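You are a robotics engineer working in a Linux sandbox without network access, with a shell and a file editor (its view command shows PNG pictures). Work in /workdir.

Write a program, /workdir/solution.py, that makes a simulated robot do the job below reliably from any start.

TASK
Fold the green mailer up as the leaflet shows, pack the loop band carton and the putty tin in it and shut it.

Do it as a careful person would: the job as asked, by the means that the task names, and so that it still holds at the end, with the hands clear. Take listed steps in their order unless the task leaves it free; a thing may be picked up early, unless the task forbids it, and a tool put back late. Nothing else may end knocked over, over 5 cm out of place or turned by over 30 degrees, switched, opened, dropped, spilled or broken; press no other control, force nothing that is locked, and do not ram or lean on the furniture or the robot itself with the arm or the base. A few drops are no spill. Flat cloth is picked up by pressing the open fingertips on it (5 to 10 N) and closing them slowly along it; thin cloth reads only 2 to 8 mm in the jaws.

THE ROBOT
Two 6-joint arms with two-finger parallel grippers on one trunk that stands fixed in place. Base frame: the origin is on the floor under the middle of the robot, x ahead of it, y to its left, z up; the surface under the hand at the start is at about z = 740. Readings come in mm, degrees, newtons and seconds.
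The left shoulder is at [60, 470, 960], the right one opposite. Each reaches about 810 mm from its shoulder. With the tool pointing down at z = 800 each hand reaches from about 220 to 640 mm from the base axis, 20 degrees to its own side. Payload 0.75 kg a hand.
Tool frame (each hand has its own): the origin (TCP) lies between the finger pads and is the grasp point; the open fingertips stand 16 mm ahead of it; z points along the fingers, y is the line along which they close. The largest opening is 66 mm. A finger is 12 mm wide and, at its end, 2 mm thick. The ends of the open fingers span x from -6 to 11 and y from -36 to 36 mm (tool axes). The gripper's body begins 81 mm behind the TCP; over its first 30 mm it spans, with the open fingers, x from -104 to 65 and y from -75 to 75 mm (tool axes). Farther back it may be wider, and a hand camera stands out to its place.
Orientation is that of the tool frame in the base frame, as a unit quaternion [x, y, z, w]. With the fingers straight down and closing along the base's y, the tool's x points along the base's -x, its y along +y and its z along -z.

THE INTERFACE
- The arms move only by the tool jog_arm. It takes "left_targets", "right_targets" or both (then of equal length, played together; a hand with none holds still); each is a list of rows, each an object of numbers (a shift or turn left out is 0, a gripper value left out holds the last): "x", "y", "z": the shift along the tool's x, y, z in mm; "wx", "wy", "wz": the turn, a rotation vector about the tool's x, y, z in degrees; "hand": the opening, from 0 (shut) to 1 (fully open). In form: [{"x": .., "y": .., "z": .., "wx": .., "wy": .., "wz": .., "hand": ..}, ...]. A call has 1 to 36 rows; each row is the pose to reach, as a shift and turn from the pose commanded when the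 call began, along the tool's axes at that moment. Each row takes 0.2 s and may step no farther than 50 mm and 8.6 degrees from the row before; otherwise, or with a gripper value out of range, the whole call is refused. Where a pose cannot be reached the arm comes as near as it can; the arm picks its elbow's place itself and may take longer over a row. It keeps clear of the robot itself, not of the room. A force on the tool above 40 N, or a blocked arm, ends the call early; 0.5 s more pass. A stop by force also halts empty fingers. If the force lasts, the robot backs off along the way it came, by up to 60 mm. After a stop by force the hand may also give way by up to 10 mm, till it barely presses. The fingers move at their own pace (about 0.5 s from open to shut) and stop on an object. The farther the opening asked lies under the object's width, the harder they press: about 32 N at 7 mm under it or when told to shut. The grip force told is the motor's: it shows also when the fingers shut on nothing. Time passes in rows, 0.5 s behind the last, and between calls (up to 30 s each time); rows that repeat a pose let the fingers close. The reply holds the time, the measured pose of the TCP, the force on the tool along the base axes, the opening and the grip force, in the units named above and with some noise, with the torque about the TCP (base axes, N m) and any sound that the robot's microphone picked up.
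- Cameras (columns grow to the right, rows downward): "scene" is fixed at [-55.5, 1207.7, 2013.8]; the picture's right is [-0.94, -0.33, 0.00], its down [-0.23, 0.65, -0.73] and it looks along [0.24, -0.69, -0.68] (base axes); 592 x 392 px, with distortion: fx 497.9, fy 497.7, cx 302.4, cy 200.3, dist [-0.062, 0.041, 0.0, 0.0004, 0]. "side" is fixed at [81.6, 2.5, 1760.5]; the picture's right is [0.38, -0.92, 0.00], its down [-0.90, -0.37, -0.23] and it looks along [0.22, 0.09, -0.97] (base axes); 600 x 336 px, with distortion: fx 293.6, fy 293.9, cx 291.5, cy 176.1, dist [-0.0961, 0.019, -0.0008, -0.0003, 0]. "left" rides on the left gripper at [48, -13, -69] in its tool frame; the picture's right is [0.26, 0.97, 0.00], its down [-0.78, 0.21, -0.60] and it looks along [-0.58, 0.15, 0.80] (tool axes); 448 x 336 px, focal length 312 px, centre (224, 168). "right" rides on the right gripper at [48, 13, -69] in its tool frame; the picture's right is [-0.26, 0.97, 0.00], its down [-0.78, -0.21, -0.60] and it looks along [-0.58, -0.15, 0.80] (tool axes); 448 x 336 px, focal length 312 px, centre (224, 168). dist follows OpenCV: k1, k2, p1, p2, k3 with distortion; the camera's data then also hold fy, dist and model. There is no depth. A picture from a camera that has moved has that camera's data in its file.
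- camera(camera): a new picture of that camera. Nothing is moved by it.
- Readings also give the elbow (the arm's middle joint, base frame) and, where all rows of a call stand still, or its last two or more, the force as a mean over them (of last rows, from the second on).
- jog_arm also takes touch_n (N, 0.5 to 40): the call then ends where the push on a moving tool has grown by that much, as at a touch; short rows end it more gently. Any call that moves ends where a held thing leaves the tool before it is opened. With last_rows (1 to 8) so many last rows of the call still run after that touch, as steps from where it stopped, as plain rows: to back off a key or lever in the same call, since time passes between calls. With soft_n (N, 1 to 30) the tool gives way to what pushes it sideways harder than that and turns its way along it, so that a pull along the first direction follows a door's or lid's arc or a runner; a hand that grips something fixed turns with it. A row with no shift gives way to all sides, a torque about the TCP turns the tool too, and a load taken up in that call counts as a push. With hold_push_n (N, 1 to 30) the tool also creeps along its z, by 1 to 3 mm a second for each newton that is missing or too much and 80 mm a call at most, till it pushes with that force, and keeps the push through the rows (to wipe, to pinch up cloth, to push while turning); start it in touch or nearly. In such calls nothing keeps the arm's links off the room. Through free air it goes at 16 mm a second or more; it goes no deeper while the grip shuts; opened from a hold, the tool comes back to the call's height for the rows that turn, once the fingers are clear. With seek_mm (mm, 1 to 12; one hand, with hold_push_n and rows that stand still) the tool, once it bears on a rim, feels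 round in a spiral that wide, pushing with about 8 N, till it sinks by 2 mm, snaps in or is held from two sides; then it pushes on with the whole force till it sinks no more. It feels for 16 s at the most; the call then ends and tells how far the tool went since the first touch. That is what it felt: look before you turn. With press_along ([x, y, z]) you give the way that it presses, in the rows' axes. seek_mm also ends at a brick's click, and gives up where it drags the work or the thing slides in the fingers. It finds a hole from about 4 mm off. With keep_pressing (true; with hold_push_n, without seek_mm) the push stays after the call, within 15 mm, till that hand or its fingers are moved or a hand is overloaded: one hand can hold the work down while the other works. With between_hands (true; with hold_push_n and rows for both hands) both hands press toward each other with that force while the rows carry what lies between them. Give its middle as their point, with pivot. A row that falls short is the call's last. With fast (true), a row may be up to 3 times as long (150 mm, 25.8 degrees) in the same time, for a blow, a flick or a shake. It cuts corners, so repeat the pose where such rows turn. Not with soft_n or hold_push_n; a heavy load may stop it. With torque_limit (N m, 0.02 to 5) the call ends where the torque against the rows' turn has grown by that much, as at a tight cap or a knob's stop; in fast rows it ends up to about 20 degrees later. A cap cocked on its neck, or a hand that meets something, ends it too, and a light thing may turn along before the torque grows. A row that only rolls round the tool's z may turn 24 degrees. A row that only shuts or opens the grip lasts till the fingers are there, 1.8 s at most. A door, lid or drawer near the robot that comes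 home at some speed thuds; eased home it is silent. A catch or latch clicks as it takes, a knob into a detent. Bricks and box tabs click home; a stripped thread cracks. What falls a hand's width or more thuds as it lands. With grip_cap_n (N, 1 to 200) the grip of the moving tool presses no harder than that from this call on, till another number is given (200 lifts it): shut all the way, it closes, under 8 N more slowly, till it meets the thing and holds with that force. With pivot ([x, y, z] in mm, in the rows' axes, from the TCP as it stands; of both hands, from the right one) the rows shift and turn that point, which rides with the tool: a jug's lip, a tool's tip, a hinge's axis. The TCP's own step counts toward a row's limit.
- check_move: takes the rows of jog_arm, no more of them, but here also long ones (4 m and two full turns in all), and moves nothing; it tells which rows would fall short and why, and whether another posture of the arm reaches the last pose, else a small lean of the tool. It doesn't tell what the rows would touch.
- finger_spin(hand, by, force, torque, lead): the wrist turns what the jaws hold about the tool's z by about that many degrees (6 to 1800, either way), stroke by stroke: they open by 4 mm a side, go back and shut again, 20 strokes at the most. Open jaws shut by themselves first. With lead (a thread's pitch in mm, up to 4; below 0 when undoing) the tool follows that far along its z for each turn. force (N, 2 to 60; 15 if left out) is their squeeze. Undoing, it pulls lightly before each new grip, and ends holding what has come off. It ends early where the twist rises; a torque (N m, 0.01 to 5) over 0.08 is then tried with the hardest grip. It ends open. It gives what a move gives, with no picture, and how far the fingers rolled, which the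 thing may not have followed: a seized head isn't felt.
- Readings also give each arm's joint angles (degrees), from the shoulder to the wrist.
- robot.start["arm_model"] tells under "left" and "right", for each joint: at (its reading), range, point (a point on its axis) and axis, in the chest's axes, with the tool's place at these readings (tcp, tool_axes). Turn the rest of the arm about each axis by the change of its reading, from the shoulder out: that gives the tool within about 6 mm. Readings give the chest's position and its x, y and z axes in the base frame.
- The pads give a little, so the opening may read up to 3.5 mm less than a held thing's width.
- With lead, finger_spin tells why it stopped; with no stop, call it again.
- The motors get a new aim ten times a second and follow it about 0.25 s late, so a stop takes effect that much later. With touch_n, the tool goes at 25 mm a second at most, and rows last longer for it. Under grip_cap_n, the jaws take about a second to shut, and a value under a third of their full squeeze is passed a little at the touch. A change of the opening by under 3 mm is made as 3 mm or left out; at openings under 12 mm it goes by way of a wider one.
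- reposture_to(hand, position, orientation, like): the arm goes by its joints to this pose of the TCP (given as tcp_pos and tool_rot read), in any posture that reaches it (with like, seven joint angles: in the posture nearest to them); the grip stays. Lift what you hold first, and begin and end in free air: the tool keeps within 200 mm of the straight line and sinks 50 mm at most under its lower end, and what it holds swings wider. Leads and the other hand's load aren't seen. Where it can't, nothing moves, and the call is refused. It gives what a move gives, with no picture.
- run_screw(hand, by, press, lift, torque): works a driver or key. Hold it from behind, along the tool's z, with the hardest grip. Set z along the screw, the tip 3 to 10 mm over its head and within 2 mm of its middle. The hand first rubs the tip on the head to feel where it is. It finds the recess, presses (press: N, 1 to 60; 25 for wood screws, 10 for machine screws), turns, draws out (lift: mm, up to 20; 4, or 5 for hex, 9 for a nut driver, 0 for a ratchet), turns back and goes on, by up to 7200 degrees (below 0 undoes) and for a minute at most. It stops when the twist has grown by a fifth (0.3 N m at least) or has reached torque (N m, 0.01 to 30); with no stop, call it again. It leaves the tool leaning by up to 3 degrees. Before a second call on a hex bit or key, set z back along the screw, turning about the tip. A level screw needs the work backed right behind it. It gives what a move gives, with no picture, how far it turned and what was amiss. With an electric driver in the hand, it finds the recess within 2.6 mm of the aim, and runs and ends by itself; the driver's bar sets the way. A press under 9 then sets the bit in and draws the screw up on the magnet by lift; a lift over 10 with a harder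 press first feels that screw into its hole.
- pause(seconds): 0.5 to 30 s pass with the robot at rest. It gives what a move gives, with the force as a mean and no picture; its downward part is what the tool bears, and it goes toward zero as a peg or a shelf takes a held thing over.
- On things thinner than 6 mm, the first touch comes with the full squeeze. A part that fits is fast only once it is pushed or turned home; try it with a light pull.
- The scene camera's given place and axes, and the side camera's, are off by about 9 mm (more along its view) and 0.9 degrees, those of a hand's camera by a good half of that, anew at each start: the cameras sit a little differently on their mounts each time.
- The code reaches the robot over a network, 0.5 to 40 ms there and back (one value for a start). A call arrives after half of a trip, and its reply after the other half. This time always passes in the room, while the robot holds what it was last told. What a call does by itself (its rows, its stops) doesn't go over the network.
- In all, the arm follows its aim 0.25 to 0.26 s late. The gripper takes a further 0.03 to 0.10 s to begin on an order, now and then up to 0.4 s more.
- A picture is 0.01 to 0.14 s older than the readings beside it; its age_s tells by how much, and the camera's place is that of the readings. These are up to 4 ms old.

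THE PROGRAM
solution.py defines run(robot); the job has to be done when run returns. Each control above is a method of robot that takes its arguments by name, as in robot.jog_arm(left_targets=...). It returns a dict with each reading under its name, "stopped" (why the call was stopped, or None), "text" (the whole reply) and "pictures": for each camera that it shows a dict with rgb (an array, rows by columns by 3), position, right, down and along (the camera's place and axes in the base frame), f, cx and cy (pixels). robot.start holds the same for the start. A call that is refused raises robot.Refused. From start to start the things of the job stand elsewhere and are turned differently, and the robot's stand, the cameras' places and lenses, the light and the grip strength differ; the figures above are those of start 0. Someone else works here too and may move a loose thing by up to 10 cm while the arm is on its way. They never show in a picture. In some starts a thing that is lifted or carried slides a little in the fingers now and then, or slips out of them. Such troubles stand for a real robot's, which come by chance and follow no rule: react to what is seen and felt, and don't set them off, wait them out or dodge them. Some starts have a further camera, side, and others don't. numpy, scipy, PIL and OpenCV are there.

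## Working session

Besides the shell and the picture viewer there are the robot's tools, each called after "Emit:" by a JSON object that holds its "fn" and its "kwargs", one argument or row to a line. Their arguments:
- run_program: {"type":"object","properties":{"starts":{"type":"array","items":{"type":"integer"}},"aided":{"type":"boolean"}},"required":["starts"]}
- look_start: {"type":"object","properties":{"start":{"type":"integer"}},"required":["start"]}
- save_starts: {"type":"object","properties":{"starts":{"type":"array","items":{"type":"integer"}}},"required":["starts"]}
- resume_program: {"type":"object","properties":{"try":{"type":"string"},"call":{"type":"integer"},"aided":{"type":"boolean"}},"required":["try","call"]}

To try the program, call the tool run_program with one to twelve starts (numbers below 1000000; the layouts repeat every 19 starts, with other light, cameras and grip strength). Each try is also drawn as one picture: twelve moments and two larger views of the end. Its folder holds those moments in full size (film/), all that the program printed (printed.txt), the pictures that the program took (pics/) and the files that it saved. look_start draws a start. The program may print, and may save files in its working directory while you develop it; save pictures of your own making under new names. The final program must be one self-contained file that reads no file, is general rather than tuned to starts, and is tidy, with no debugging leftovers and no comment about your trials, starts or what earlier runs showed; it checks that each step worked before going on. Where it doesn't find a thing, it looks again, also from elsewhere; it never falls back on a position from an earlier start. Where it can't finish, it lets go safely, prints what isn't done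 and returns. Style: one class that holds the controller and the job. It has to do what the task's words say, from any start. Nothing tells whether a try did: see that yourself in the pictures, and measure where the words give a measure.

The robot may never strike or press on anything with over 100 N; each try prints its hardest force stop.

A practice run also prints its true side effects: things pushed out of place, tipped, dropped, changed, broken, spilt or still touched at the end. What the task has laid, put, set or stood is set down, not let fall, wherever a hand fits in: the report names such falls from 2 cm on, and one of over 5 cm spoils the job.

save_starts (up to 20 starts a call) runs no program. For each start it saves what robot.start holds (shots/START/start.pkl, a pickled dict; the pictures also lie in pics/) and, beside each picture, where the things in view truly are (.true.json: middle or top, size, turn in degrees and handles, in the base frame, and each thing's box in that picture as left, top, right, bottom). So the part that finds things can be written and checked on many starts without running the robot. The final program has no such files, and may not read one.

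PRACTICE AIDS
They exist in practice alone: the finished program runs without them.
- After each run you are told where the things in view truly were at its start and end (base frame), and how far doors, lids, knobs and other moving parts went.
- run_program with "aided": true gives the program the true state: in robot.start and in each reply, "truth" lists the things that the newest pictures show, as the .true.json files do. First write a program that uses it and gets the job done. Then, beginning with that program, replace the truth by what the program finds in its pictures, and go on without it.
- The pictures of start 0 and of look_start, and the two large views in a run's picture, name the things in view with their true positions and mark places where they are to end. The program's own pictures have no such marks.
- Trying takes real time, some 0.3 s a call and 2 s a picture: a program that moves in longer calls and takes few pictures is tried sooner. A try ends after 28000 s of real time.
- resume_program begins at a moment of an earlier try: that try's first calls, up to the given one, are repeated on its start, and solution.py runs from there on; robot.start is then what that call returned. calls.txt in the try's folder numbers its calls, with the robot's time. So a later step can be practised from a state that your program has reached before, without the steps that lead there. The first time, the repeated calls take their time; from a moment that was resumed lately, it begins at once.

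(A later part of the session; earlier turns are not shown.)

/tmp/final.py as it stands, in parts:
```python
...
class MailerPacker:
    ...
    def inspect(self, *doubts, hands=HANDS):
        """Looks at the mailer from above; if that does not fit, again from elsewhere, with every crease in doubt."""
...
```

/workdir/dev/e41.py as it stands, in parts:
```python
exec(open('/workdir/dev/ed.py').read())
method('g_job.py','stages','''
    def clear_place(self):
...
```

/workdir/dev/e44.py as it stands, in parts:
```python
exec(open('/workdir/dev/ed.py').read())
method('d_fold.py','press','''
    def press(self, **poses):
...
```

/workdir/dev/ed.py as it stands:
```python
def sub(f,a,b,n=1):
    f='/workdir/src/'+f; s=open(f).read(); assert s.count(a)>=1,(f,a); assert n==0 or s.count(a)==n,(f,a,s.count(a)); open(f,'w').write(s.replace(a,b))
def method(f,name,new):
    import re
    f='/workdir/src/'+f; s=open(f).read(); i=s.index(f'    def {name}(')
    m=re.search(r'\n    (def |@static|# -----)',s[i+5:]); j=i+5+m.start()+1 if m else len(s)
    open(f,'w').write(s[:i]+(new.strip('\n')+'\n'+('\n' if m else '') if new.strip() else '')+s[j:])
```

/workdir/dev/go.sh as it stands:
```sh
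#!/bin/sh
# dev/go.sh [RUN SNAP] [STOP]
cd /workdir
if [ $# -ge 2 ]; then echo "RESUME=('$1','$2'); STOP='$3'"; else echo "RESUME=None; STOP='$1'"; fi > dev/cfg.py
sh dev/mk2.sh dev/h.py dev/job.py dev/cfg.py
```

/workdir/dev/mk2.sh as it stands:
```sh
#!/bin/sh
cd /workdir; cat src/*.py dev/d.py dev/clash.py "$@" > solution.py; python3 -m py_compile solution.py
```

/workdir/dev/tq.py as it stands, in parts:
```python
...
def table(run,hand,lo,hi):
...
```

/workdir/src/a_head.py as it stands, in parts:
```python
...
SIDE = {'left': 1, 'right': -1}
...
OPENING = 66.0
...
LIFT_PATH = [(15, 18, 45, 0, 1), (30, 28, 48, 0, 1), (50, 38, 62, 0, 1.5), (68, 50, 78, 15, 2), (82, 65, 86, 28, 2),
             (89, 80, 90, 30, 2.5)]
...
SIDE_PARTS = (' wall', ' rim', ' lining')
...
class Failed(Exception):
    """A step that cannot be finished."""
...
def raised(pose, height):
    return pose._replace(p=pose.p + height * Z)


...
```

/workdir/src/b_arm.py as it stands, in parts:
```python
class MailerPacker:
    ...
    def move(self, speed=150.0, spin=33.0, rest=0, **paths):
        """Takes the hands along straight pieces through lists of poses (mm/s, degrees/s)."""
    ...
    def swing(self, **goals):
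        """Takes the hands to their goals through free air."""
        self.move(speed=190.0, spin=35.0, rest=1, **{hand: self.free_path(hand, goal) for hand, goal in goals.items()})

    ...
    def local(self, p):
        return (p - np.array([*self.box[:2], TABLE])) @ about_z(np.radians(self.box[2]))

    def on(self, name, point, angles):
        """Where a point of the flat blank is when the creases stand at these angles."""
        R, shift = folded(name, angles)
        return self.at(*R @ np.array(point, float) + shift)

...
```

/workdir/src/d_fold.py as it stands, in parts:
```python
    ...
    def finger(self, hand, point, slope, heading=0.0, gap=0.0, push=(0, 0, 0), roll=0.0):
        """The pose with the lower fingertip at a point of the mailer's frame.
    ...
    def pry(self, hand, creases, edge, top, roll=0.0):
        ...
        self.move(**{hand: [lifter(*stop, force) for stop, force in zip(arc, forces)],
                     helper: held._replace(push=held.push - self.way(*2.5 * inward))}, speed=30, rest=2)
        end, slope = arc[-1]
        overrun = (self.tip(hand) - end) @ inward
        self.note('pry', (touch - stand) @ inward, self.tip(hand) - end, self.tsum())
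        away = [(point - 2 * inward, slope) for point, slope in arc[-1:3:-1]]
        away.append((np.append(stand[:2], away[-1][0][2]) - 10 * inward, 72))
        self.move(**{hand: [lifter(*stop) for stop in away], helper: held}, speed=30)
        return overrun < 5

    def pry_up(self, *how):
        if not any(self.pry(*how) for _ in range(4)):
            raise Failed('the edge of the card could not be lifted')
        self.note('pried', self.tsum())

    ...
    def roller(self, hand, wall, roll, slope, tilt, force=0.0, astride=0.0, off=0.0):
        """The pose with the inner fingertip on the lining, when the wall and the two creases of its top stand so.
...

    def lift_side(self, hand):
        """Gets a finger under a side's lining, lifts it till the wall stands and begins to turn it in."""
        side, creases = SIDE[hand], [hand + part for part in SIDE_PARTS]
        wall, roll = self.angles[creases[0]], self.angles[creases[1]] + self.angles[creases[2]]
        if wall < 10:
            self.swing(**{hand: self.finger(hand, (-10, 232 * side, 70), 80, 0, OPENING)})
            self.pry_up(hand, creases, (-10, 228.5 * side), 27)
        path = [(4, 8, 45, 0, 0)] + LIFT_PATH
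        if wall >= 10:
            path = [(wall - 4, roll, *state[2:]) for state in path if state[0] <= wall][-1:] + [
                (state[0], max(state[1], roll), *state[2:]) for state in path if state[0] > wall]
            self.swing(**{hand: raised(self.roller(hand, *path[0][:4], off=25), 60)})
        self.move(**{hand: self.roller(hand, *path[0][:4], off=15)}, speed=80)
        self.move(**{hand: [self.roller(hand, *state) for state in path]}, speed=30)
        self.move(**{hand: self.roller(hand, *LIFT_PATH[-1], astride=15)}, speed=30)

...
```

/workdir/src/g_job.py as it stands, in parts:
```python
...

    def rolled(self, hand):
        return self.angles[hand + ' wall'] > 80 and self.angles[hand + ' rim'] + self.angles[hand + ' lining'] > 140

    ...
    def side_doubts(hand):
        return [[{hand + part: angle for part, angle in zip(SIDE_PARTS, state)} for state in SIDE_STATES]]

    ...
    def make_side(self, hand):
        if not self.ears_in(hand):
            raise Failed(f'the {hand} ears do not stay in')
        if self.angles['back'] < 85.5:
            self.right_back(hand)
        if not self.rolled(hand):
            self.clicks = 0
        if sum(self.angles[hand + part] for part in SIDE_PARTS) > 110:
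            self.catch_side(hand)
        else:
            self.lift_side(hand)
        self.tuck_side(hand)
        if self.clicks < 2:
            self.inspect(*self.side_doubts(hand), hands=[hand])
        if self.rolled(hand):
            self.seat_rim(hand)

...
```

```bash
cd /workdir && cat dev/ed.py && cp -r src dev/src_080b && python3 - <<'EOF'
exec(open('dev/ed.py').read())
method('d_fold.py','lift_side','''    def pry_side(self, hand):
        """Lifts a flat side so far that its edge stays off the table."""
        side = SIDE[hand]
        self.swing(**{hand: self.finger(hand, (-10, 232 * side, 70), 80, 0, OPENING)})
        self.pry_up(hand, [hand + part for part in SIDE_PARTS], (-10, 228.5 * side), 27)

    def lift_side(self, hand):
        """Gets a finger under a side's lining, lifts it till the wall stands and begins to turn it in."""
        wall, rim, lining = (self.angles[hand + part] for part in SIDE_PARTS)
        path = [(4, 8, 45, 0, 0)] + LIFT_PATH
        if wall > 30:
            path = [(wall - 4, rim + lining, *state[2:]) for state in path if state[0] <= wall][-1:] + [
                (state[0], max(state[1], rim + lining), *state[2:]) for state in path if state[0] > wall]
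        self.swing(**{hand: raised(self.roller(hand, *path[0][:4], off=25), 60)})
        self.move(**{hand: self.roller(hand, *path[0][:4], off=15)}, speed=80)
        self.move(**{hand: [self.roller(hand, *state) for state in path]}, speed=30)
        self.move(**{hand: self.roller(hand, *LIFT_PATH[-1], astride=15)}, speed=30)
''')
sub('g_job.py','''        if not self.rolled(hand):
            self.clicks = 0
''','''        if not self.rolled(hand):
            self.clicks = 0
        if self.lies_flat(hand):
            self.pry_side(hand)
            self.inspect(*self.side_doubts(hand), hands=[hand])
        if self.lies_flat(hand):
            raise Failed(f'the {hand} side does not stay off the table')
''')
sub('g_job.py','''    def rolled(self, hand):''','''    def lies_flat(self, hand):
        edge = self.local(self.on(hand + ' lining', (0, 228.5 * SIDE[hand], 0), self.angles))
        return self.angles[hand + ' wall'] < 30 and edge[2] < 20

    def rolled(self, hand):''')
sub('d_fold.py','return overrun < 5','return overrun < (5 if len(creases) == 1 else 4)')
EOF
grep -n "def pry_side" -A22 src/d_fold.py; grep -n "def make_side" -A24 src/g_job.py; cat dev/job.py dev/h.py dev/clash.py | head -120
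```

```text
def sub(f,a,b,n=1):
    f='/workdir/src/'+f; s=open(f).read(); assert s.count(a)>=1,(f,a); assert n==0 or s.count(a)==n,(f,a,s.count(a)); open(f,'w').write(s.replace(a,b))
def method(f,name,new):
    import re
    f='/workdir/src/'+f; s=open(f).read(); i=s.index(f'    def {name}(')
    m=re.search(r'\n    (def |@static|# -----)',s[i+5:]); j=i+5+m.start()+1 if m else len(s)
    open(f,'w').write(s[:i]+(new.strip('\n')+'\n'+('\n' if m else '') if new.strip() else '')+s[j:])
344:    def pry_side(self, hand):
345-        """Lifts a flat side so far that its edge stays off the table."""
346-        side = SIDE[hand]
347-        self.swing(**{hand: self.finger(hand, (-10, 232 * side, 70), 80, 0, OPENING)})
348-        self.pry_up(hand, [hand + part for part in SIDE_PARTS], (-10, 228.5 * side), 27)
349-
350-    def lift_side(self, hand):
351-        """Gets a finger under a side's lining, lifts it till the wall stands and begins to turn it in."""
352-        wall, rim, lining = (self.angles[hand + part] for part in SIDE_PARTS)
353-        path = [(4, 8, 45, 0, 0)] + LIFT_PATH
354-        if wall > 30:
355-            path = [(wall - 4, rim + lining, *state[2:]) for state in path if state[0] <= wall][-1:] + [
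356-                (state[0], max(state[1], rim + lining), *state[2:]) for state in path if state[0] > wall]
357-        self.swing(**{hand: raised(self.roller(hand, *path[0][:4], off=25), 60)})
358-        self.move(**{hand: self.roller(hand, *path[0][:4], off=15)}, speed=80)
359-        self.move(**{hand: [self.roller(hand, *state) for state in path]}, speed=30)
360-        self.move(**{hand: self.roller(hand, *LIFT_PATH[-1], astride=15)}, speed=30)
361-
362-    def catch_side(self, hand):
363-        """Takes a side that has sprung back between the fingers and stands its wall up again."""
364-        walls = np.linspace(np.clip(self.angles[hand + ' wall'] - 10, 24, 80), 90, 8)
365-        states = np.array([np.interp(walls, CATCH_PATH[:, 0], column) for column in CATCH_PATH.T]).T
366-        path = [self.roller(hand, *state, astride=2) for state in states]
78:    def make_side(self, hand):
79-        if not self.ears_in(hand):
80-            raise Failed(f'the {hand} ears do not stay in')
81-        if self.angles['back'] < 85.5:
82-            self.right_back(hand)
83-        if not self.rolled(hand):
84-            self.clicks = 0
85-        if self.lies_flat(hand):
86-            self.pry_side(hand)
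87-            self.inspect(*self.side_doubts(hand), hands=[hand])
88-        if self.lies_flat(hand):
89-            raise Failed(f'the {hand} side does not stay off the table')
90-        if sum(self.angles[hand + part] for part in SIDE_PARTS) > 110:
91-            self.catch_side(hand)
92-        else:
93-            self.lift_side(hand)
94-        self.tuck_side(hand)
95-        if self.clicks < 2:
96-            self.inspect(*self.side_doubts(hand), hands=[hand])
97-        if self.rolled(hand):
98-            self.seat_rim(hand)
99-
100-    def holding(self, hand, *steps):
101-        """Has the other hand do these steps while this one holds the mailer by its front wall."""
102-        worker = OTHER[hand]
NAMES='cal aside back front ears right left packed shut end'.split()
def main(d):
    d.hide=(); first=0
    if RESUME: start(d,*RESUME); first=NAMES.index(RESUME[1])+1
    for name,(_,step) in list(zip(NAMES,d.stages()))[first:]:
        d.tag=name
        try: step()
        except Failed as t:
            d.note('GAVE UP',t); d.give_up(); return
        d.snap(name)
        if name=='cal': d.tsum(); d.off=0 if d.tbox is None else d.box-d.tbox
        if name==STOP: break
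TN={'front':'FW','back':'BW','lid':'L','flap':'TF'}
for _h in HANDS:
    for _a,_b in (('front ear','FE'),('back ear','BE'),('wall','OW'),('rim','WT'),('lining','IW'),('wing','LW')): TN[_h+' '+_a]=_h[0].upper()+_b
def sync(d):
    d.shot('side'); d.note('sync',d.tbox-d.box,d.tsum()); d.box=d.tbox.copy(); d.angles={k:d.ta.get(v,0.) for k,v in TN.items()}
def wait(d,s): d.reading=d.robot.pause(seconds=s); d.note('waited',d.tsum())
def _located(s,ranges,share):
    s.tsum(); off=s.__dict__.get('off',0)
    s.note('LOC',fmt(s.box),'d',fmt(s.box-s.tbox-off,1) if s.tbox is not None else '','sh',share,' '.join(f"{TN[k]}={s.angles[k]:.0f}({s.ta.get(TN[k],0):.0f})" for k in s.angles if k in ranges or abs(s.angles[k]-s.ta.get(TN[k],0))>5))
Dev.located=_located
def start(d,run,name):
    d.clicks=0; d.restore(run,name); d.loud=False
    if not isinstance(d.__dict__.get('angles'),dict) or 'front' not in d.angles: d.angles=dict.fromkeys(TN,0.)
_mr=MailerPacker.motor_rows
def _motor_rows(s,hand,poses):
    worst=min((min(g for g in card_gap(s,p,s.angles) if g[1]!='finger') for p in poses[::2]+poses[-1:]))
    hh=min(hand_gap(p,s.aim[OTHER[hand]]) for p in poses[-1:])
    if worst[0]<2 and s.loud: s.note('  CLASH',hand,*worst)
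    return _mr(s,hand,poses)


_ts=Dev.tsum
def _tsum(s):
    t=_ts(s); return ' '.join(w for w in t.split() if ':' not in w or abs(float(w.split(':')[1]))>2)
Dev.tsum=_tsum
def _tsum2(s):
    t=_ts(s); return ' '.join(w for w in t.split() if ':' not in w or w.split(':')[0] not in s.__dict__.get('hide',()) and abs(float(w.split(':')[1]))>2)
Dev.tsum=_tsum2
def _titem(s,item):
    for x in s.truth or []:
        if x['name']==item.name: return 'T '+fmt(x['centre'])+' y%d t%d'%(x['yaw'],x.get('tilt',0))
    return ''
Dev.titem=_titem
def _grid(lo,hi,n=4):
    g=np.stack(np.meshgrid(*[np.linspace(a,b,max(2,int((b-a)/14)+1)) for a,b in zip(lo,hi)]),-1).reshape(-1,3)
    return g[(np.isclose(g,lo)|np.isclose(g,hi)).any(1)]
_PARTS=[(n,_grid(*p)) for n,p in zip(('rail','cam','housing','motor'),HAND_PARTS)]
def hand_points(pose):
    f=[]
    for z in np.arange(0,-82,-8.):
        t=16-z; k=min(t,26)/26; e=max(0,t-26)/71
        for x in (-1-8.6*k-8*e,4,8.9+5.6*k+5*e):
            for y in (2.2*k+2*e,1.7+10.6*k+14*e):
                for s in (-1,1): f.append((x,s*((pose.gap or 0)/2+y),z))
    return [(n,pose.p+(P-TIP)@pose.R.T) for n,P in _PARTS+[('finger',np.array(f))]]
_SD=ndimage.distance_transform_edt(np.pad(SHEET[::4,::4]==0,60,constant_values=True))
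def card_gap(d,pose,angles,skip=()):
    out=[]
    T,S=shaped(angles)
    for n,P in hand_points(pose):
        L=(P-[*d.box[:2],TABLE])@about_z(np.radians(d.box[2]))
        out.append((L[:,2].min(),n,'table')); out.append((np.maximum(P[:,0]-STAND_FRONT,P[:,2]-STAND_TOP).min(),n,'stand'))
        for k,name in enumerate(PANELS):
            if n=='finger' and name in skip: continue
            q=(L-S[k])@T[k]; c=np.clip(q,BOUNDS[k,0],BOUNDS[k,1]); ij=np.int32(c[:,:2]-SHEET_CORNER+60.5)
            out.append((np.hypot(np.linalg.norm(q-c,axis=1),_SD[ij[:,1],ij[:,0]]).min(),n,name))
    return sorted(o for o in out if not(o[1]=='finger' and o[2]=='table' and 'table' in skip))
def hand_gap(a,b):
    from scipy.spatial import cKDTree
    return min((cKDTree(P).query(Q)[0].min(),n,m) for n,P in hand_points(a) for m,Q in hand_points(b))
def report(d,angles,skip=(),lim=15,**poses):
    o=[]
    for h,p in poses.items():
        q=inverse(h,p.p-p.R@TIP,p.R); g=card_gap(d,p,angles,skip)
        o.append(f"{h[0]} {'UNREACH' if q is None else fmt(np.degrees(q[2:]))} "+' '.join(f'{n}/{m}:{v:.0f}' for v,n,m in g[:3] if v<lim))
    if len(poses)==2: o.append('hh %.0f %s/%s'%hand_gap(*poses.values()))
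    return ' | '.join(o)
def jmargin(h,p):
    q=inverse(h,p.p-p.R@TIP,p.R)
    if q is None: return -50
    q=np.degrees(q); return min(q[2]-35,q[4]-8,126-q[4],175-abs(q[3]),175-abs(q[5]),70-q[1])
```

```bash
cd /workdir && sh dev/go.sh && time python3 dev/fake.py 0 5 2>&1 | tail -15; sh dev/go.sh; cat dev/cfg.py; tail -5 solution.py
```

```text
calls 316 pics 58 sim s 611 cpu 49


RESUME=None; STOP=''
            d.note('GAVE UP',t); d.give_up(); return
        d.snap(name)
        if name=='cal': d.tsum(); d.off=0 if d.tbox is None else d.box-d.tbox
        if name==STOP: break
RESUME=None; STOP=''
real	0m49.733s
user	0m55.083s
sys	0m2.099s
```

Emit:
{"fn": "run_program", "kwargs": {
  "starts": [320,321,322,323,324,325,326,327,328,329,330,331],
  "aided": true
}}

```text
start 320: the program ran to its end; ended at 804 s after 363 calls; force stops 0; side effects: none; picture: runs/081_start320/film.png
truly, at the start (base frame, mm): green mailer middle [311.0, -11.0, 741.0], turned -88.0 degrees; loop band carton middle [234.0, 358.0, 749.0], turned -5.0 degrees; green mailer inside top [315.0, -11.0, 743.0], turned -88.0 degrees; putty tin middle [430.0, -255.0, 749.0], turned 87.0 degrees; green mailer left inner wall middle [305.0, 188.0, 741.0], turned to 0.0 degrees (shut 90.0, open 0.0); green mailer left wall top middle [306.0, 154.0, 741.0], turned to 0.0 degrees (shut 90.0, open 0.0); green mailer left back ear middle [399.0, 114.0, 741.0], turned to 0.0 degrees (shut 90.0, open 0.0); green mailer left outer wall middle [307.0, 119.0, 741.0], turned to 0.0 degrees (shut 90.0, open 0.0); green mailer left lid wing middle [493.0, 105.0, 741.0], turned to 0.0 degrees (shut 90.0, open 0.0); green mailer left front ear middle [216.0, 109.0, 741.0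], turned to -0.0 degrees (shut 90.0, open 0.0); green mailer right outer wall middle [314.0, -141.0, 741.0], turned to 0.0 degrees (shut 90.0, open 0.0); green mailer right front ear middle [223.0, -136.0, 741.0], turned to -0.0 degrees (shut 90.0, open 0.0); green mailer front wall middle [218.0, -13.0, 741.0], turned to 0.0 degrees (shut 90.0, open 0.0); green mailer back wall middle [404.0, -8.0, 741.0], turned to -0.0 degrees (shut 90.0, open 0.0); green mailer right wall top middle [315.0, -175.0, 741.0], turned to 0.0 degrees (shut 90.0, open 0.0); green mailer right inner wall middle [316.0, -210.0, 741.0], turned to 0.0 degrees (shut 90.0, open 0.0)
truly, at the end (base frame, mm): green mailer middle [406.0, -4.0, 741.0], turned -93.0 degrees; loop band carton middle [417.0, 33.0, 752.0], turned 177.0 degrees; green mailer inside top [410.0, -4.0, 743.0], turned -93.0 degrees; putty tin middle [394.0, -41.0, 752.0], turned 84.0 degrees; thumb nut middle [400.0, 425.0, 747.0], turned -180.0 degrees; thumb nut middle [400.0, 485.0, 747.0], turned -180.0 degrees; thumb nut middle [460.0, 425.0, 747.0], turned -180.0 degrees; thumb nut middle [460.0, 485.0, 747.0], turned -180.0 degrees; cover rail middle [430.0, 554.0, 744.0], turned 0.0 degrees; cover rail middle [430.0, 610.0, 744.0], turned 0.0 degrees; green mailer right wall top middle [402.0, -99.0, 804.0], turned to 93.3 degrees (shut 90.0, open 0.0); green mailer left wall top middle [411.0, 91.0, 804.0], turned to 93.6 degrees (shut 90.0, open 0.0); green mailer left front ear middle [376.0, 93.0, 772.0], turned to 89.5 degrees (shut 90.0, open 0.0); green mailer right outer wall middle [402.0, -102.0, 773.0], turned to 89.6 degrees (shut 90.0, open 0.0); green mailer right front ear middle [368.0, -98.0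, 772.0], turned to 89.5 degrees (shut 90.0, open 0.0); green mailer left outer wall middle [411.0, 94.0, 773.0], turned to 89.6 degrees (shut 90.0, open 0.0)
truly, parts that move: green mailer left inner wall turns from 90 (shut) to 0 (open) degrees: 0 at the start, -0.1 to 108.1 on the way, 85.8 at the end; green mailer left wall top turns from 90 (shut) to 0 (open) degrees: 0 at the start, 0 to 98.5 on the way, 93.6 at the end; green mailer left back ear turns from 90 (shut) to 0 (open) degrees: 0 at the start, -63.1 to 143.9 on the way, 89.6 at the end; green mailer left outer wall turns from 90 (shut) to 0 (open) degrees: 0 at the start, -0.1 to 90.4 on the way, 89.6 at the end; green mailer left lid wing turns from 90 (shut) to 0 (open) degrees: 0 at the start, -29.4 to 93.1 on the way, 89 at the end; green mailer left front ear turns from 90 (shut) to 0 (open) degrees: -0 at the start, -64.1 to 142.1 on the way, 89.5 at the end; green mailer right outer wall turns from 90 (shut) to 0 (open) degrees: 0 at the start, -0.1 to 90.4 on the way, 89.6 at the end; green mailer right front ear turns from 90 (shut) to 0 (open) degrees: -0 at the start, -64.1 to 141.4 on the way, 89.5 at the end

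start 321: the program ran to its end; ended at 834 s after 382 calls; force stops 0; side effects: none; picture: runs/081_start321/film.png
truly, at the start (base frame, mm): green mailer middle [337.0, 22.0, 741.0], turned -129.0 degrees; loop band carton middle [335.0, 343.0, 749.0], turned -140.0 degrees; green mailer inside top [341.0, 20.0, 743.0], turned -129.0 degrees; putty tin middle [423.0, -277.0, 749.0], turned -29.0 degrees; green mailer right back ear middle [332.0, -131.0, 741.0], turned to 0.0 degrees (shut 90.0, open 0.0); green mailer right outer wall middle [256.0, -79.0, 741.0], turned to 0.0 degrees (shut 90.0, open 0.0); green mailer right wall top middle [234.0, -106.0, 741.0], turned to 0.0 degrees (shut 90.0, open 0.0); green mailer right lid wing middle [413.0, -180.0, 741.0], turned to 0.0 degrees (shut 90.0, open 0.0); green mailer right inner wall middle [213.0, -133.0, 741.0], turned to 0.0 degrees (shut 90.0, open 0.0); green mailer back wall middle [410.0, -36.0, 741.0], turned to -0.0 degrees (shut 90.0, open 0.0); green mailer left front ear middle [343.0, 175.0, 741.0], turned to -0.0 degrees (shut 90.0, open 0.0); green mailer lid middle [481.0, -93.0, 741.0], turned to -0.0 degrees (shut 90.0, open 0.0); green mailer left wall top middle [441.0, 151.0, 741.0], turned to 0.0 degrees (shut 90.0, open 0.0); green mailer left outer wall middle [419.0, 124.0, 741.0], turned to 0.0 degrees (shut 90.0, open 0.0); green mailer left inner wall middle [462.0, 177.0, 741.0], turned to 0.0 degrees (shut 90.0, open 0.0); green mailer right front ear middle [189.0, -16.0, 741.0], turned to -0.0 degrees (shut 90.0, open 0.0)
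truly, at the end (base frame, mm): green mailer middle [401.0, -9.0, 741.0], turned -90.0 degrees; loop band carton middle [403.0, 28.0, 752.0], turned 1.0 degrees; green mailer inside top [405.0, -9.0, 743.0], turned -90.0 degrees; putty tin middle [390.0, -47.0, 752.0], turned -29.0 degrees; thumb nut middle [450.0, 475.0, 747.0], turned 180.0 degrees; thumb nut middle [510.0, 475.0, 747.0], turned 180.0 degrees; thumb nut middle [510.0, 535.0, 747.0], turned 180.0 degrees; cover rail middle [480.0, 604.0, 744.0], turned 0.0 degrees; green mailer right wall top middle [402.0, -104.0, 805.0], turned to 89.8 degrees (shut 90.0, open 0.0); green mailer right front ear middle [367.0, -104.0, 772.0], turned to 89.5 degrees (shut 90.0, open 0.0); green mailer right outer wall middle [402.0, -108.0, 773.0], turned to 89.6 degrees (shut 90.0, open 0.0); green mailer left wall top middle [401.0, 86.0, 804.0], turned to 90.5 degrees (shut 90.0, open 0.0); green mailer right inner wall middle [402.0, -100.0, 774.0], turned to 89.6 degrees (shut 90.0, open 0.0); green mailer right lid wing middle [402.0, -96.0, 779.0], turned to 88.9 degrees (shut 90.0, open 0.0); green mailer right back ear middle [435.0, -104.0, 771.0], turned to 89.6 degrees (shut 90.0, open 0.0); cover rail middle [480.0, 660.0, 744.0], turned 0.0 degrees
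truly, parts that move: green mailer right back ear turns from 90 (shut) to 0 (open) degrees: 0 at the start, -65.4 to 151 on the way, 89.6 at the end; green mailer right outer wall turns from 90 (shut) to 0 (open) degrees: 0 at the start, -0.1 to 90.4 on the way, 89.6 at the end; green mailer right wall top turns from 90 (shut) to 0 (open) degrees: 0 at the start, 0 to 98.3 on the way, 89.8 at the end; green mailer right lid wing turns from 90 (shut) to 0 (open) degrees: 0 at the start, 0 to 93.6 on the way, 88.9 at the end; green mailer right inner wall turns from 90 (shut) to 0 (open) degrees: 0 at the start, 0 to 110.5 on the way, 89.6 at the end; green mailer back wall turns from 90 (shut) to 0 (open) degrees: -0 at the start, -0 to 158.2 on the way, 90.9 at the end; green mailer left front ear turns from 90 (shut) to 0 (open) degrees: -0 at the start, -61.7 to 142.3 on the way, 89.5 at the end; green mailer lid turns from 90 (shut) to 0 (open) degrees: -0 at the start, -2.9 to 91.3 on the way, 91.3 at the end

start 322: the program ran to its end; ended at 870 s after 401 calls; force stops 0; side effects: none; picture: runs/081_start322/film.png
truly, at the start (base frame, mm): green mailer middle [324.0, -86.0, 741.0], turned -78.0 degrees; loop band carton middle [348.0, 343.0, 749.0], turned 99.0 degrees; green mailer inside top [327.0, -85.0, 743.0], turned -78.0 degrees; putty tin middle [562.0, -261.0, 749.0], turned -169.0 degrees; green mailer left inner wall middle [282.0, 109.0, 741.0], turned to 0.0 degrees (shut 90.0, open 0.0); green mailer left wall top middle [289.0, 76.0, 741.0], turned to 0.0 degrees (shut 90.0, open 0.0); green mailer left outer wall middle [297.0, 42.0, 741.0], turned to 0.0 degrees (shut 90.0, open 0.0); green mailer left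 back ear middle [388.0, 53.0, 741.0], turned to 0.0 degrees (shut 90.0, open 0.0); green mailer left front ear middle [209.0, 15.0, 741.0], turned to -0.0 degrees (shut 90.0, open 0.0); green mailer left lid wing middle [482.0, 61.0, 741.0], turned to 0.0 degrees (shut 90.0, open 0.0); green mailer right outer wall middle [350.0, -213.0, 741.0], turned to 0.0 degrees (shut 90.0, open 0.0); green mailer right front ear middle [259.0, -224.0, 741.0], turned to -0.0 degrees (shut 90.0, open 0.0); green mailer right wall top middle [358.0, -247.0, 741.0], turned to 0.0 degrees (shut 90.0, open 0.0); green mailer front wall middle [233.0, -105.0, 741.0], turned to 0.0 degrees (shut 90.0, open 0.0); green mailer back wall middle [415.0, -66.0, 741.0], turned to -0.0 degrees (shut 90.0, open 0.0); green mailer right back ear middle [439.0, -186.0, 741.0], turned to 0.0 degrees (shut 90.0, open 0.0)
truly, at the end (base frame, mm): green mailer middle [410.0, -12.0, 741.0], turned -90.0 degrees; loop band carton middle [411.0, 23.0, 752.0], turned 0.0 degrees; green mailer inside top [414.0, -12.0, 743.0], turned -90.0 degrees; putty tin middle [399.0, -47.0, 752.0], turned -137.0 degrees; thumb nut middle [450.0, 375.0, 747.0], turned 180.0 degrees; thumb nut middle [450.0, 435.0, 747.0], turned 180.0 degrees; thumb nut middle [510.0, 375.0, 747.0], turned 180.0 degrees; thumb nut middle [510.0, 435.0, 747.0], turned 180.0 degrees; cover rail middle [480.0, 504.0, 744.0], turned 0.0 degrees; cover rail middle [480.0, 560.0, 744.0], turned 0.0 degrees; green mailer right wall top middle [411.0, -107.0, 804.0], turned to 92.7 degrees (shut 90.0, open 0.0); green mailer right front ear middle [377.0, -107.0, 772.0], turned to 89.5 degrees (shut 90.0, open 0.0); green mailer right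 outer wall middle [411.0, -111.0, 773.0], turned to 89.6 degrees (shut 90.0, open 0.0); green mailer left wall top middle [410.0, 83.0, 804.0], turned to 92.5 degrees (shut 90.0, open 0.0); green mailer right inner wall middle [411.0, -104.0, 773.0], turned to 87.5 degrees (shut 90.0, open 0.0); green mailer right lid wing middle [412.0, -100.0, 779.0], turned to 88.1 degrees (shut 90.0, open 0.0)
truly, parts that move: green mailer left inner wall turns from 90 (shut) to 0 (open) degrees: 0 at the start, 0 to 109.3 on the way, 86.9 at the end; green mailer left wall top turns from 90 (shut) to 0 (open) degrees: 0 at the start, 0 to 98.4 on the way, 92.5 at the end; green mailer left outer wall turns from 90 (shut) to 0 (open) degrees: 0 at the start, 0 to 90.4 on the way, 89.6 at the end; green mailer left back ear turns from 90 (shut) to 0 (open) degrees: 0 at the start, -65.2 to 142.1 on the way, 89.6 at the end; green mailer left front ear turns from 90 (shut) to 0 (open) degrees: -0 at the start, -61.3 to 143.3 on the way, 89.5 at the end; green mailer left lid wing turns from 90 (shut) to 0 (open) degrees: 0 at the start, -29.3 to 93.9 on the way, 89 at the end; green mailer right outer wall turns from 90 (shut) to 0 (open) degrees: 0 at the start, -0.1 to 90.4 on the way, 89.6 at the end; green mailer right front ear turns from 90 (shut) to 0 (open) degrees: -0 at the start, -61.3 to 140.3 on the way, 89.5 at the end

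start 323: the program ran to its end; ended at 838 s after 378 calls; force stops 0; side effects: none; picture: runs/081_start323/film.png
truly, at the start (base frame, mm): green mailer middle [348.0, 68.0, 741.0], turned -107.0 degrees; loop band carton middle [416.0, 370.0, 749.0], turned 153.0 degrees; green mailer inside top [352.0, 67.0, 743.0], turned -107.0 degrees; putty tin middle [296.0, -256.0, 749.0], turned 154.0 degrees; green mailer right back ear middle [401.0, -76.0, 741.0], turned to 0.0 degrees (shut 90.0, open 0.0); green mailer left inner wall middle [406.0, 259.0, 741.0], turned to 0.0 degrees (shut 90.0, open 0.0); green mailer left wall top middle [396.0, 226.0, 741.0], turned to 0.0 degrees (shut 90.0, open 0.0); green mailer left outer wall middle [386.0, 193.0, 741.0], turned to 0.0 degrees (shut 90.0, open 0.0); green mailer right wall top middle [301.0, -90.0, 741.0], turned to 0.0 degrees (shut 90.0, open 0.0); green mailer left front ear middle [296.0, 212.0, 741.0], turned to -0.0 degrees (shut 90.0, open 0.0); green mailer right lid wing middle [494.0, -91.0, 741.0], turned to 0.0 degrees (shut 90.0, open 0.0); green mailer right inner wall middle [291.0, -123.0, 741.0], turned to 0.0 degrees (shut 90.0, open 0.0); green mailer right outer wall middle [311.0, -56.0, 741.0], turned to 0.0 degrees (shut 90.0, open 0.0); green mailer left back ear middle [471.0, 159.0, 741.0], turned to 0.0 degrees (shut 90.0, open 0.0); green mailer back wall middle [438.0, 41.0, 741.0], turned to -0.0 degrees (shut 90.0, open 0.0); green mailer lid middle [525.0, 15.0, 741.0], turned to -0.0 degrees (shut 90.0, open 0.0)
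truly, at the end (base frame, mm): green mailer middle [396.0, -3.0, 741.0], turned -91.0 degrees; loop band carton middle [398.0, 34.0, 752.0], turned -1.0 degrees; green mailer inside top [400.0, -3.0, 743.0], turned -91.0 degrees; putty tin middle [385.0, -38.0, 752.0], turned -177.0 degrees; thumb nut middle [450.0, 475.0, 747.0], turned 180.0 degrees; thumb nut middle [450.0, 535.0, 747.0], turned 180.0 degrees; thumb nut middle [510.0, 475.0, 747.0], turned 180.0 degrees; thumb nut middle [510.0, 535.0, 747.0], turned 180.0 degrees; cover rail middle [480.0, 604.0, 744.0], turned 0.0 degrees; green mailer right wall top middle [395.0, -98.0, 805.0], turned to 90.0 degrees (shut 90.0, open 0.0); green mailer left wall top middle [397.0, 92.0, 805.0], turned to 89.3 degrees (shut 90.0, open 0.0); green mailer right outer wall middle [395.0, -102.0, 773.0], turned to 89.6 degrees (shut 90.0, open 0.0); green mailer right front ear middle [360.0, -98.0, 772.0], turned to 89.5 degrees (shut 90.0, open 0.0); green mailer right inner wall middle [395.0, -95.0, 773.0], turned to 89.7 degrees (shut 90.0, open 0.0); green mailer right lid wing middle [395.0, -91.0, 779.0], turned to 88.7 degrees (shut 90.0, open 0.0); green mailer left front ear middle [362.0, 92.0, 772.0], turned to 89.5 degrees (shut 90.0, open 0.0)
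truly, parts that move: green mailer right back ear turns from 90 (shut) to 0 (open) degrees: 0 at the start, -63.9 to 147.7 on the way, 89.6 at the end; green mailer left inner wall turns from 90 (shut) to 0 (open) degrees: 0 at the start, -0.1 to 107.9 on the way, 90 at the end; green mailer left wall top turns from 90 (shut) to 0 (open) degrees: 0 at the start, -0.1 to 98.4 on the way, 89.3 at the end; green mailer left outer wall turns from 90 (shut) to 0 (open) degrees: 0 at the start, -0.1 to 90.4 on the way, 89.6 at the end; green mailer right wall top turns from 90 (shut) to 0 (open) degrees: 0 at the start, 0 to 98.4 on the way, 90 at the end; green mailer left front ear turns from 90 (shut) to 0 (open) degrees: -0 at the start, -69.4 to 142.6 on the way, 89.5 at the end; green mailer right lid wing turns from 90 (shut) to 0 (open) degrees: 0 at the start, -0.1 to 93.7 on the way, 88.7 at the end; green mailer right inner wall turns from 90 (shut) to 0 (open) degrees: 0 at the start, 0 to 111.7 on the way, 89.7 at the end

start 324: the program ran to its end; ended at 801 s after 358 calls; force stops 0; side effects: none; picture: runs/081_start324/film.png
truly, at the start (base frame, mm): green mailer middle [303.0, 64.0, 741.0], turned -102.0 degrees; loop band carton middle [302.0, 439.0, 749.0], turned 100.0 degrees; green mailer inside top [307.0, 64.0, 743.0], turned -102.0 degrees; putty tin middle [421.0, -267.0, 749.0], turned 132.0 degrees; green mailer right back ear middle [368.0, -74.0, 741.0], turned to 0.0 degrees (shut 90.0, open 0.0); thumb nut middle [460.0, 425.0, 747.0], turned 180.0 degrees; thumb nut middle [400.0, 425.0, 747.0], turned 180.0 degrees; green mailer right outer wall middle [277.0, -63.0, 741.0], turned to 0.0 degrees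 (shut 90.0, open 0.0); green mailer back wall middle [394.0, 45.0, 741.0], turned to -0.0 degrees (shut 90.0, open 0.0); green mailer right wall top middle [270.0, -97.0, 741.0], turned to 0.0 degrees (shut 90.0, open 0.0); thumb nut middle [460.0, 485.0, 747.0], turned 180.0 degrees; green mailer right lid wing middle [462.0, -82.0, 741.0], turned to 0.0 degrees (shut 90.0, open 0.0); green mailer right inner wall middle [263.0, -130.0, 741.0], turned to 0.0 degrees (shut 90.0, open 0.0); thumb nut middle [400.0, 485.0, 747.0], turned 180.0 degrees; green mailer lid middle [484.0, 27.0, 741.0], turned to -0.0 degrees (shut 90.0, open 0.0); green mailer right front ear middle [188.0, -37.0, 741.0], turned to -0.0 degrees (shut 90.0, open 0.0)
truly, at the end (base frame, mm): green mailer middle [403.0, -7.0, 741.0], turned -91.0 degrees; loop band carton middle [406.0, 32.0, 752.0], turned -2.0 degrees; green mailer inside top [407.0, -7.0, 743.0], turned -91.0 degrees; putty tin middle [392.0, -43.0, 752.0], turned 161.0 degrees; thumb nut middle [400.0, 425.0, 747.0], turned 180.0 degrees; thumb nut middle [400.0, 485.0, 747.0], turned 180.0 degrees; thumb nut middle [460.0, 425.0, 747.0], turned 180.0 degrees; thumb nut middle [460.0, 485.0, 747.0], turned 180.0 degrees; cover rail middle [430.0, 554.0, 744.0], turned 0.0 degrees; cover rail middle [430.0, 610.0, 744.0], turned 0.0 degrees; green mailer right wall top middle [402.0, -102.0, 804.0], turned to 90.6 degrees (shut 90.0, open 0.0); green mailer left wall top middle [405.0, 88.0, 805.0], turned to 89.7 degrees (shut 90.0, open 0.0); green mailer right outer wall middle [402.0, -105.0, 773.0], turned to 89.6 degrees (shut 90.0, open 0.0); green mailer right front ear middle [367.0, -102.0, 772.0], turned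 to 89.5 degrees (shut 90.0, open 0.0); green mailer right inner wall middle [402.0, -99.0, 773.0], turned to 89.3 degrees (shut 90.0, open 0.0); green mailer right lid wing middle [402.0, -95.0, 779.0], turned to 88.5 degrees (shut 90.0, open 0.0)
truly, parts that move: green mailer right back ear turns from 90 (shut) to 0 (open) degrees: 0 at the start, -64.9 to 148.6 on the way, 89.6 at the end; green mailer right outer wall turns from 90 (shut) to 0 (open) degrees: 0 at the start, -0.1 to 90.4 on the way, 89.6 at the end; green mailer back wall turns from 90 (shut) to 0 (open) degrees: -0 at the start, -0 to 158.1 on the way, 91.1 at the end; green mailer right wall top turns from 90 (shut) to 0 (open) degrees: 0 at the start, 0 to 98.4 on the way, 90.6 at the end; green mailer right lid wing turns from 90 (shut) to 0 (open) degrees: 0 at the start, 0 to 93.9 on the way, 88.5 at the end; green mailer right inner wall turns from 90 (shut) to 0 (open) degrees: 0 at the start, 0 to 111.4 on the way, 89.3 at the end; green mailer lid turns from 90 (shut) to 0 (open) degrees: -0 at the start, -3.1 to 91.1 on the way, 91.1 at the end; green mailer right front ear turns from 90 (shut) to 0 (open) degrees: -0 at the start, -68.3 to 140.3 on the way, 89.5 at the end

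start 325: the program ran to its end; ended at 872 s after 394 calls; force stops 0; side effects: none; picture: runs/081_start325/film.png
truly, at the start (base frame, mm): green mailer middle [350.0, 25.0, 741.0], turned -124.0 degrees; loop band carton middle [395.0, 333.0, 749.0], turned 117.0 degrees; green mailer inside top [353.0, 22.0, 743.0], turned -124.0 degrees; putty tin middle [337.0, -236.0, 749.0], turned -42.0 degrees; green mailer right back ear middle [357.0, -128.0, 741.0], turned to 0.0 degrees (shut 90.0, open 0.0); green mailer right lid wing middle [441.0, -171.0, 741.0], turned to 0.0 degrees (shut 90.0, open 0.0); green mailer back wall middle [427.0, -28.0, 741.0], turned to -0.0 degrees (shut 90.0, open 0.0); green mailer lid middle [503.0, -79.0, 741.0], turned to -0.0 degrees (shut 90.0, open 0.0); green mailer right outer wall middle [277.0, -83.0, 741.0], turned to 0.0 degrees (shut 90.0, open 0.0); green mailer right wall top middle [257.0, -112.0, 741.0], turned to 0.0 degrees (shut 90.0, open 0.0); thumb nut middle [450.0, 425.0, 747.0], turned 180.0 degrees; thumb nut middle [510.0, 425.0, 747.0], turned 180.0 degrees; green mailer left inner wall middle [462.0, 189.0, 741.0], turned to 0.0 degrees (shut 90.0, open 0.0); green mailer right inner wall middle [238.0, -140.0, 741.0], turned to 0.0 degrees (shut 90.0, open 0.0); green mailer left wall top middle [443.0, 161.0, 741.0], turned to 0.0 degrees (shut 90.0, open 0.0); green mailer tuck flap middle [575.0, -128.0, 741.0], turned to -0.0 degrees (shut 90.0, open 0.0)
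truly, at the end (base frame, mm): green mailer middle [405.0, -7.0, 741.0], turned -92.0 degrees; loop band carton middle [409.0, 30.0, 752.0], turned -2.0 degrees; green mailer inside top [409.0, -7.0, 743.0], turned -92.0 degrees; putty tin middle [393.0, -41.0, 752.0], turned -45.0 degrees; thumb nut middle [450.0, 425.0, 747.0], turned 180.0 degrees; thumb nut middle [450.0, 485.0, 747.0], turned 180.0 degrees; thumb nut middle [510.0, 425.0, 747.0], turned 180.0 degrees; thumb nut middle [510.0, 485.0, 747.0], turned 180.0 degrees; cover rail middle [480.0, 554.0, 744.0], turned 0.0 degrees; cover rail middle [480.0, 610.0, 744.0], turned 0.0 degrees; green mailer right wall top middle [403.0, -102.0, 804.0], turned to 92.3 degrees (shut 90.0, open 0.0); green mailer right outer wall middle [403.0, -106.0, 773.0], turned to 89.6 degrees (shut 90.0, open 0.0); green mailer left wall top middle [408.0, 88.0, 804.0], turned to 90.5 degrees (shut 90.0, open 0.0); green mailer right front ear middle [368.0, -101.0, 772.0], turned to 89.5 degrees (shut 90.0, open 0.0); green mailer right inner wall middle [403.0, -99.0, 773.0], turned to 87.3 degrees (shut 90.0, open 0.0); green mailer right lid wing middle [403.0, -95.0, 779.0], turned to 88.8 degrees (shut 90.0, open 0.0)
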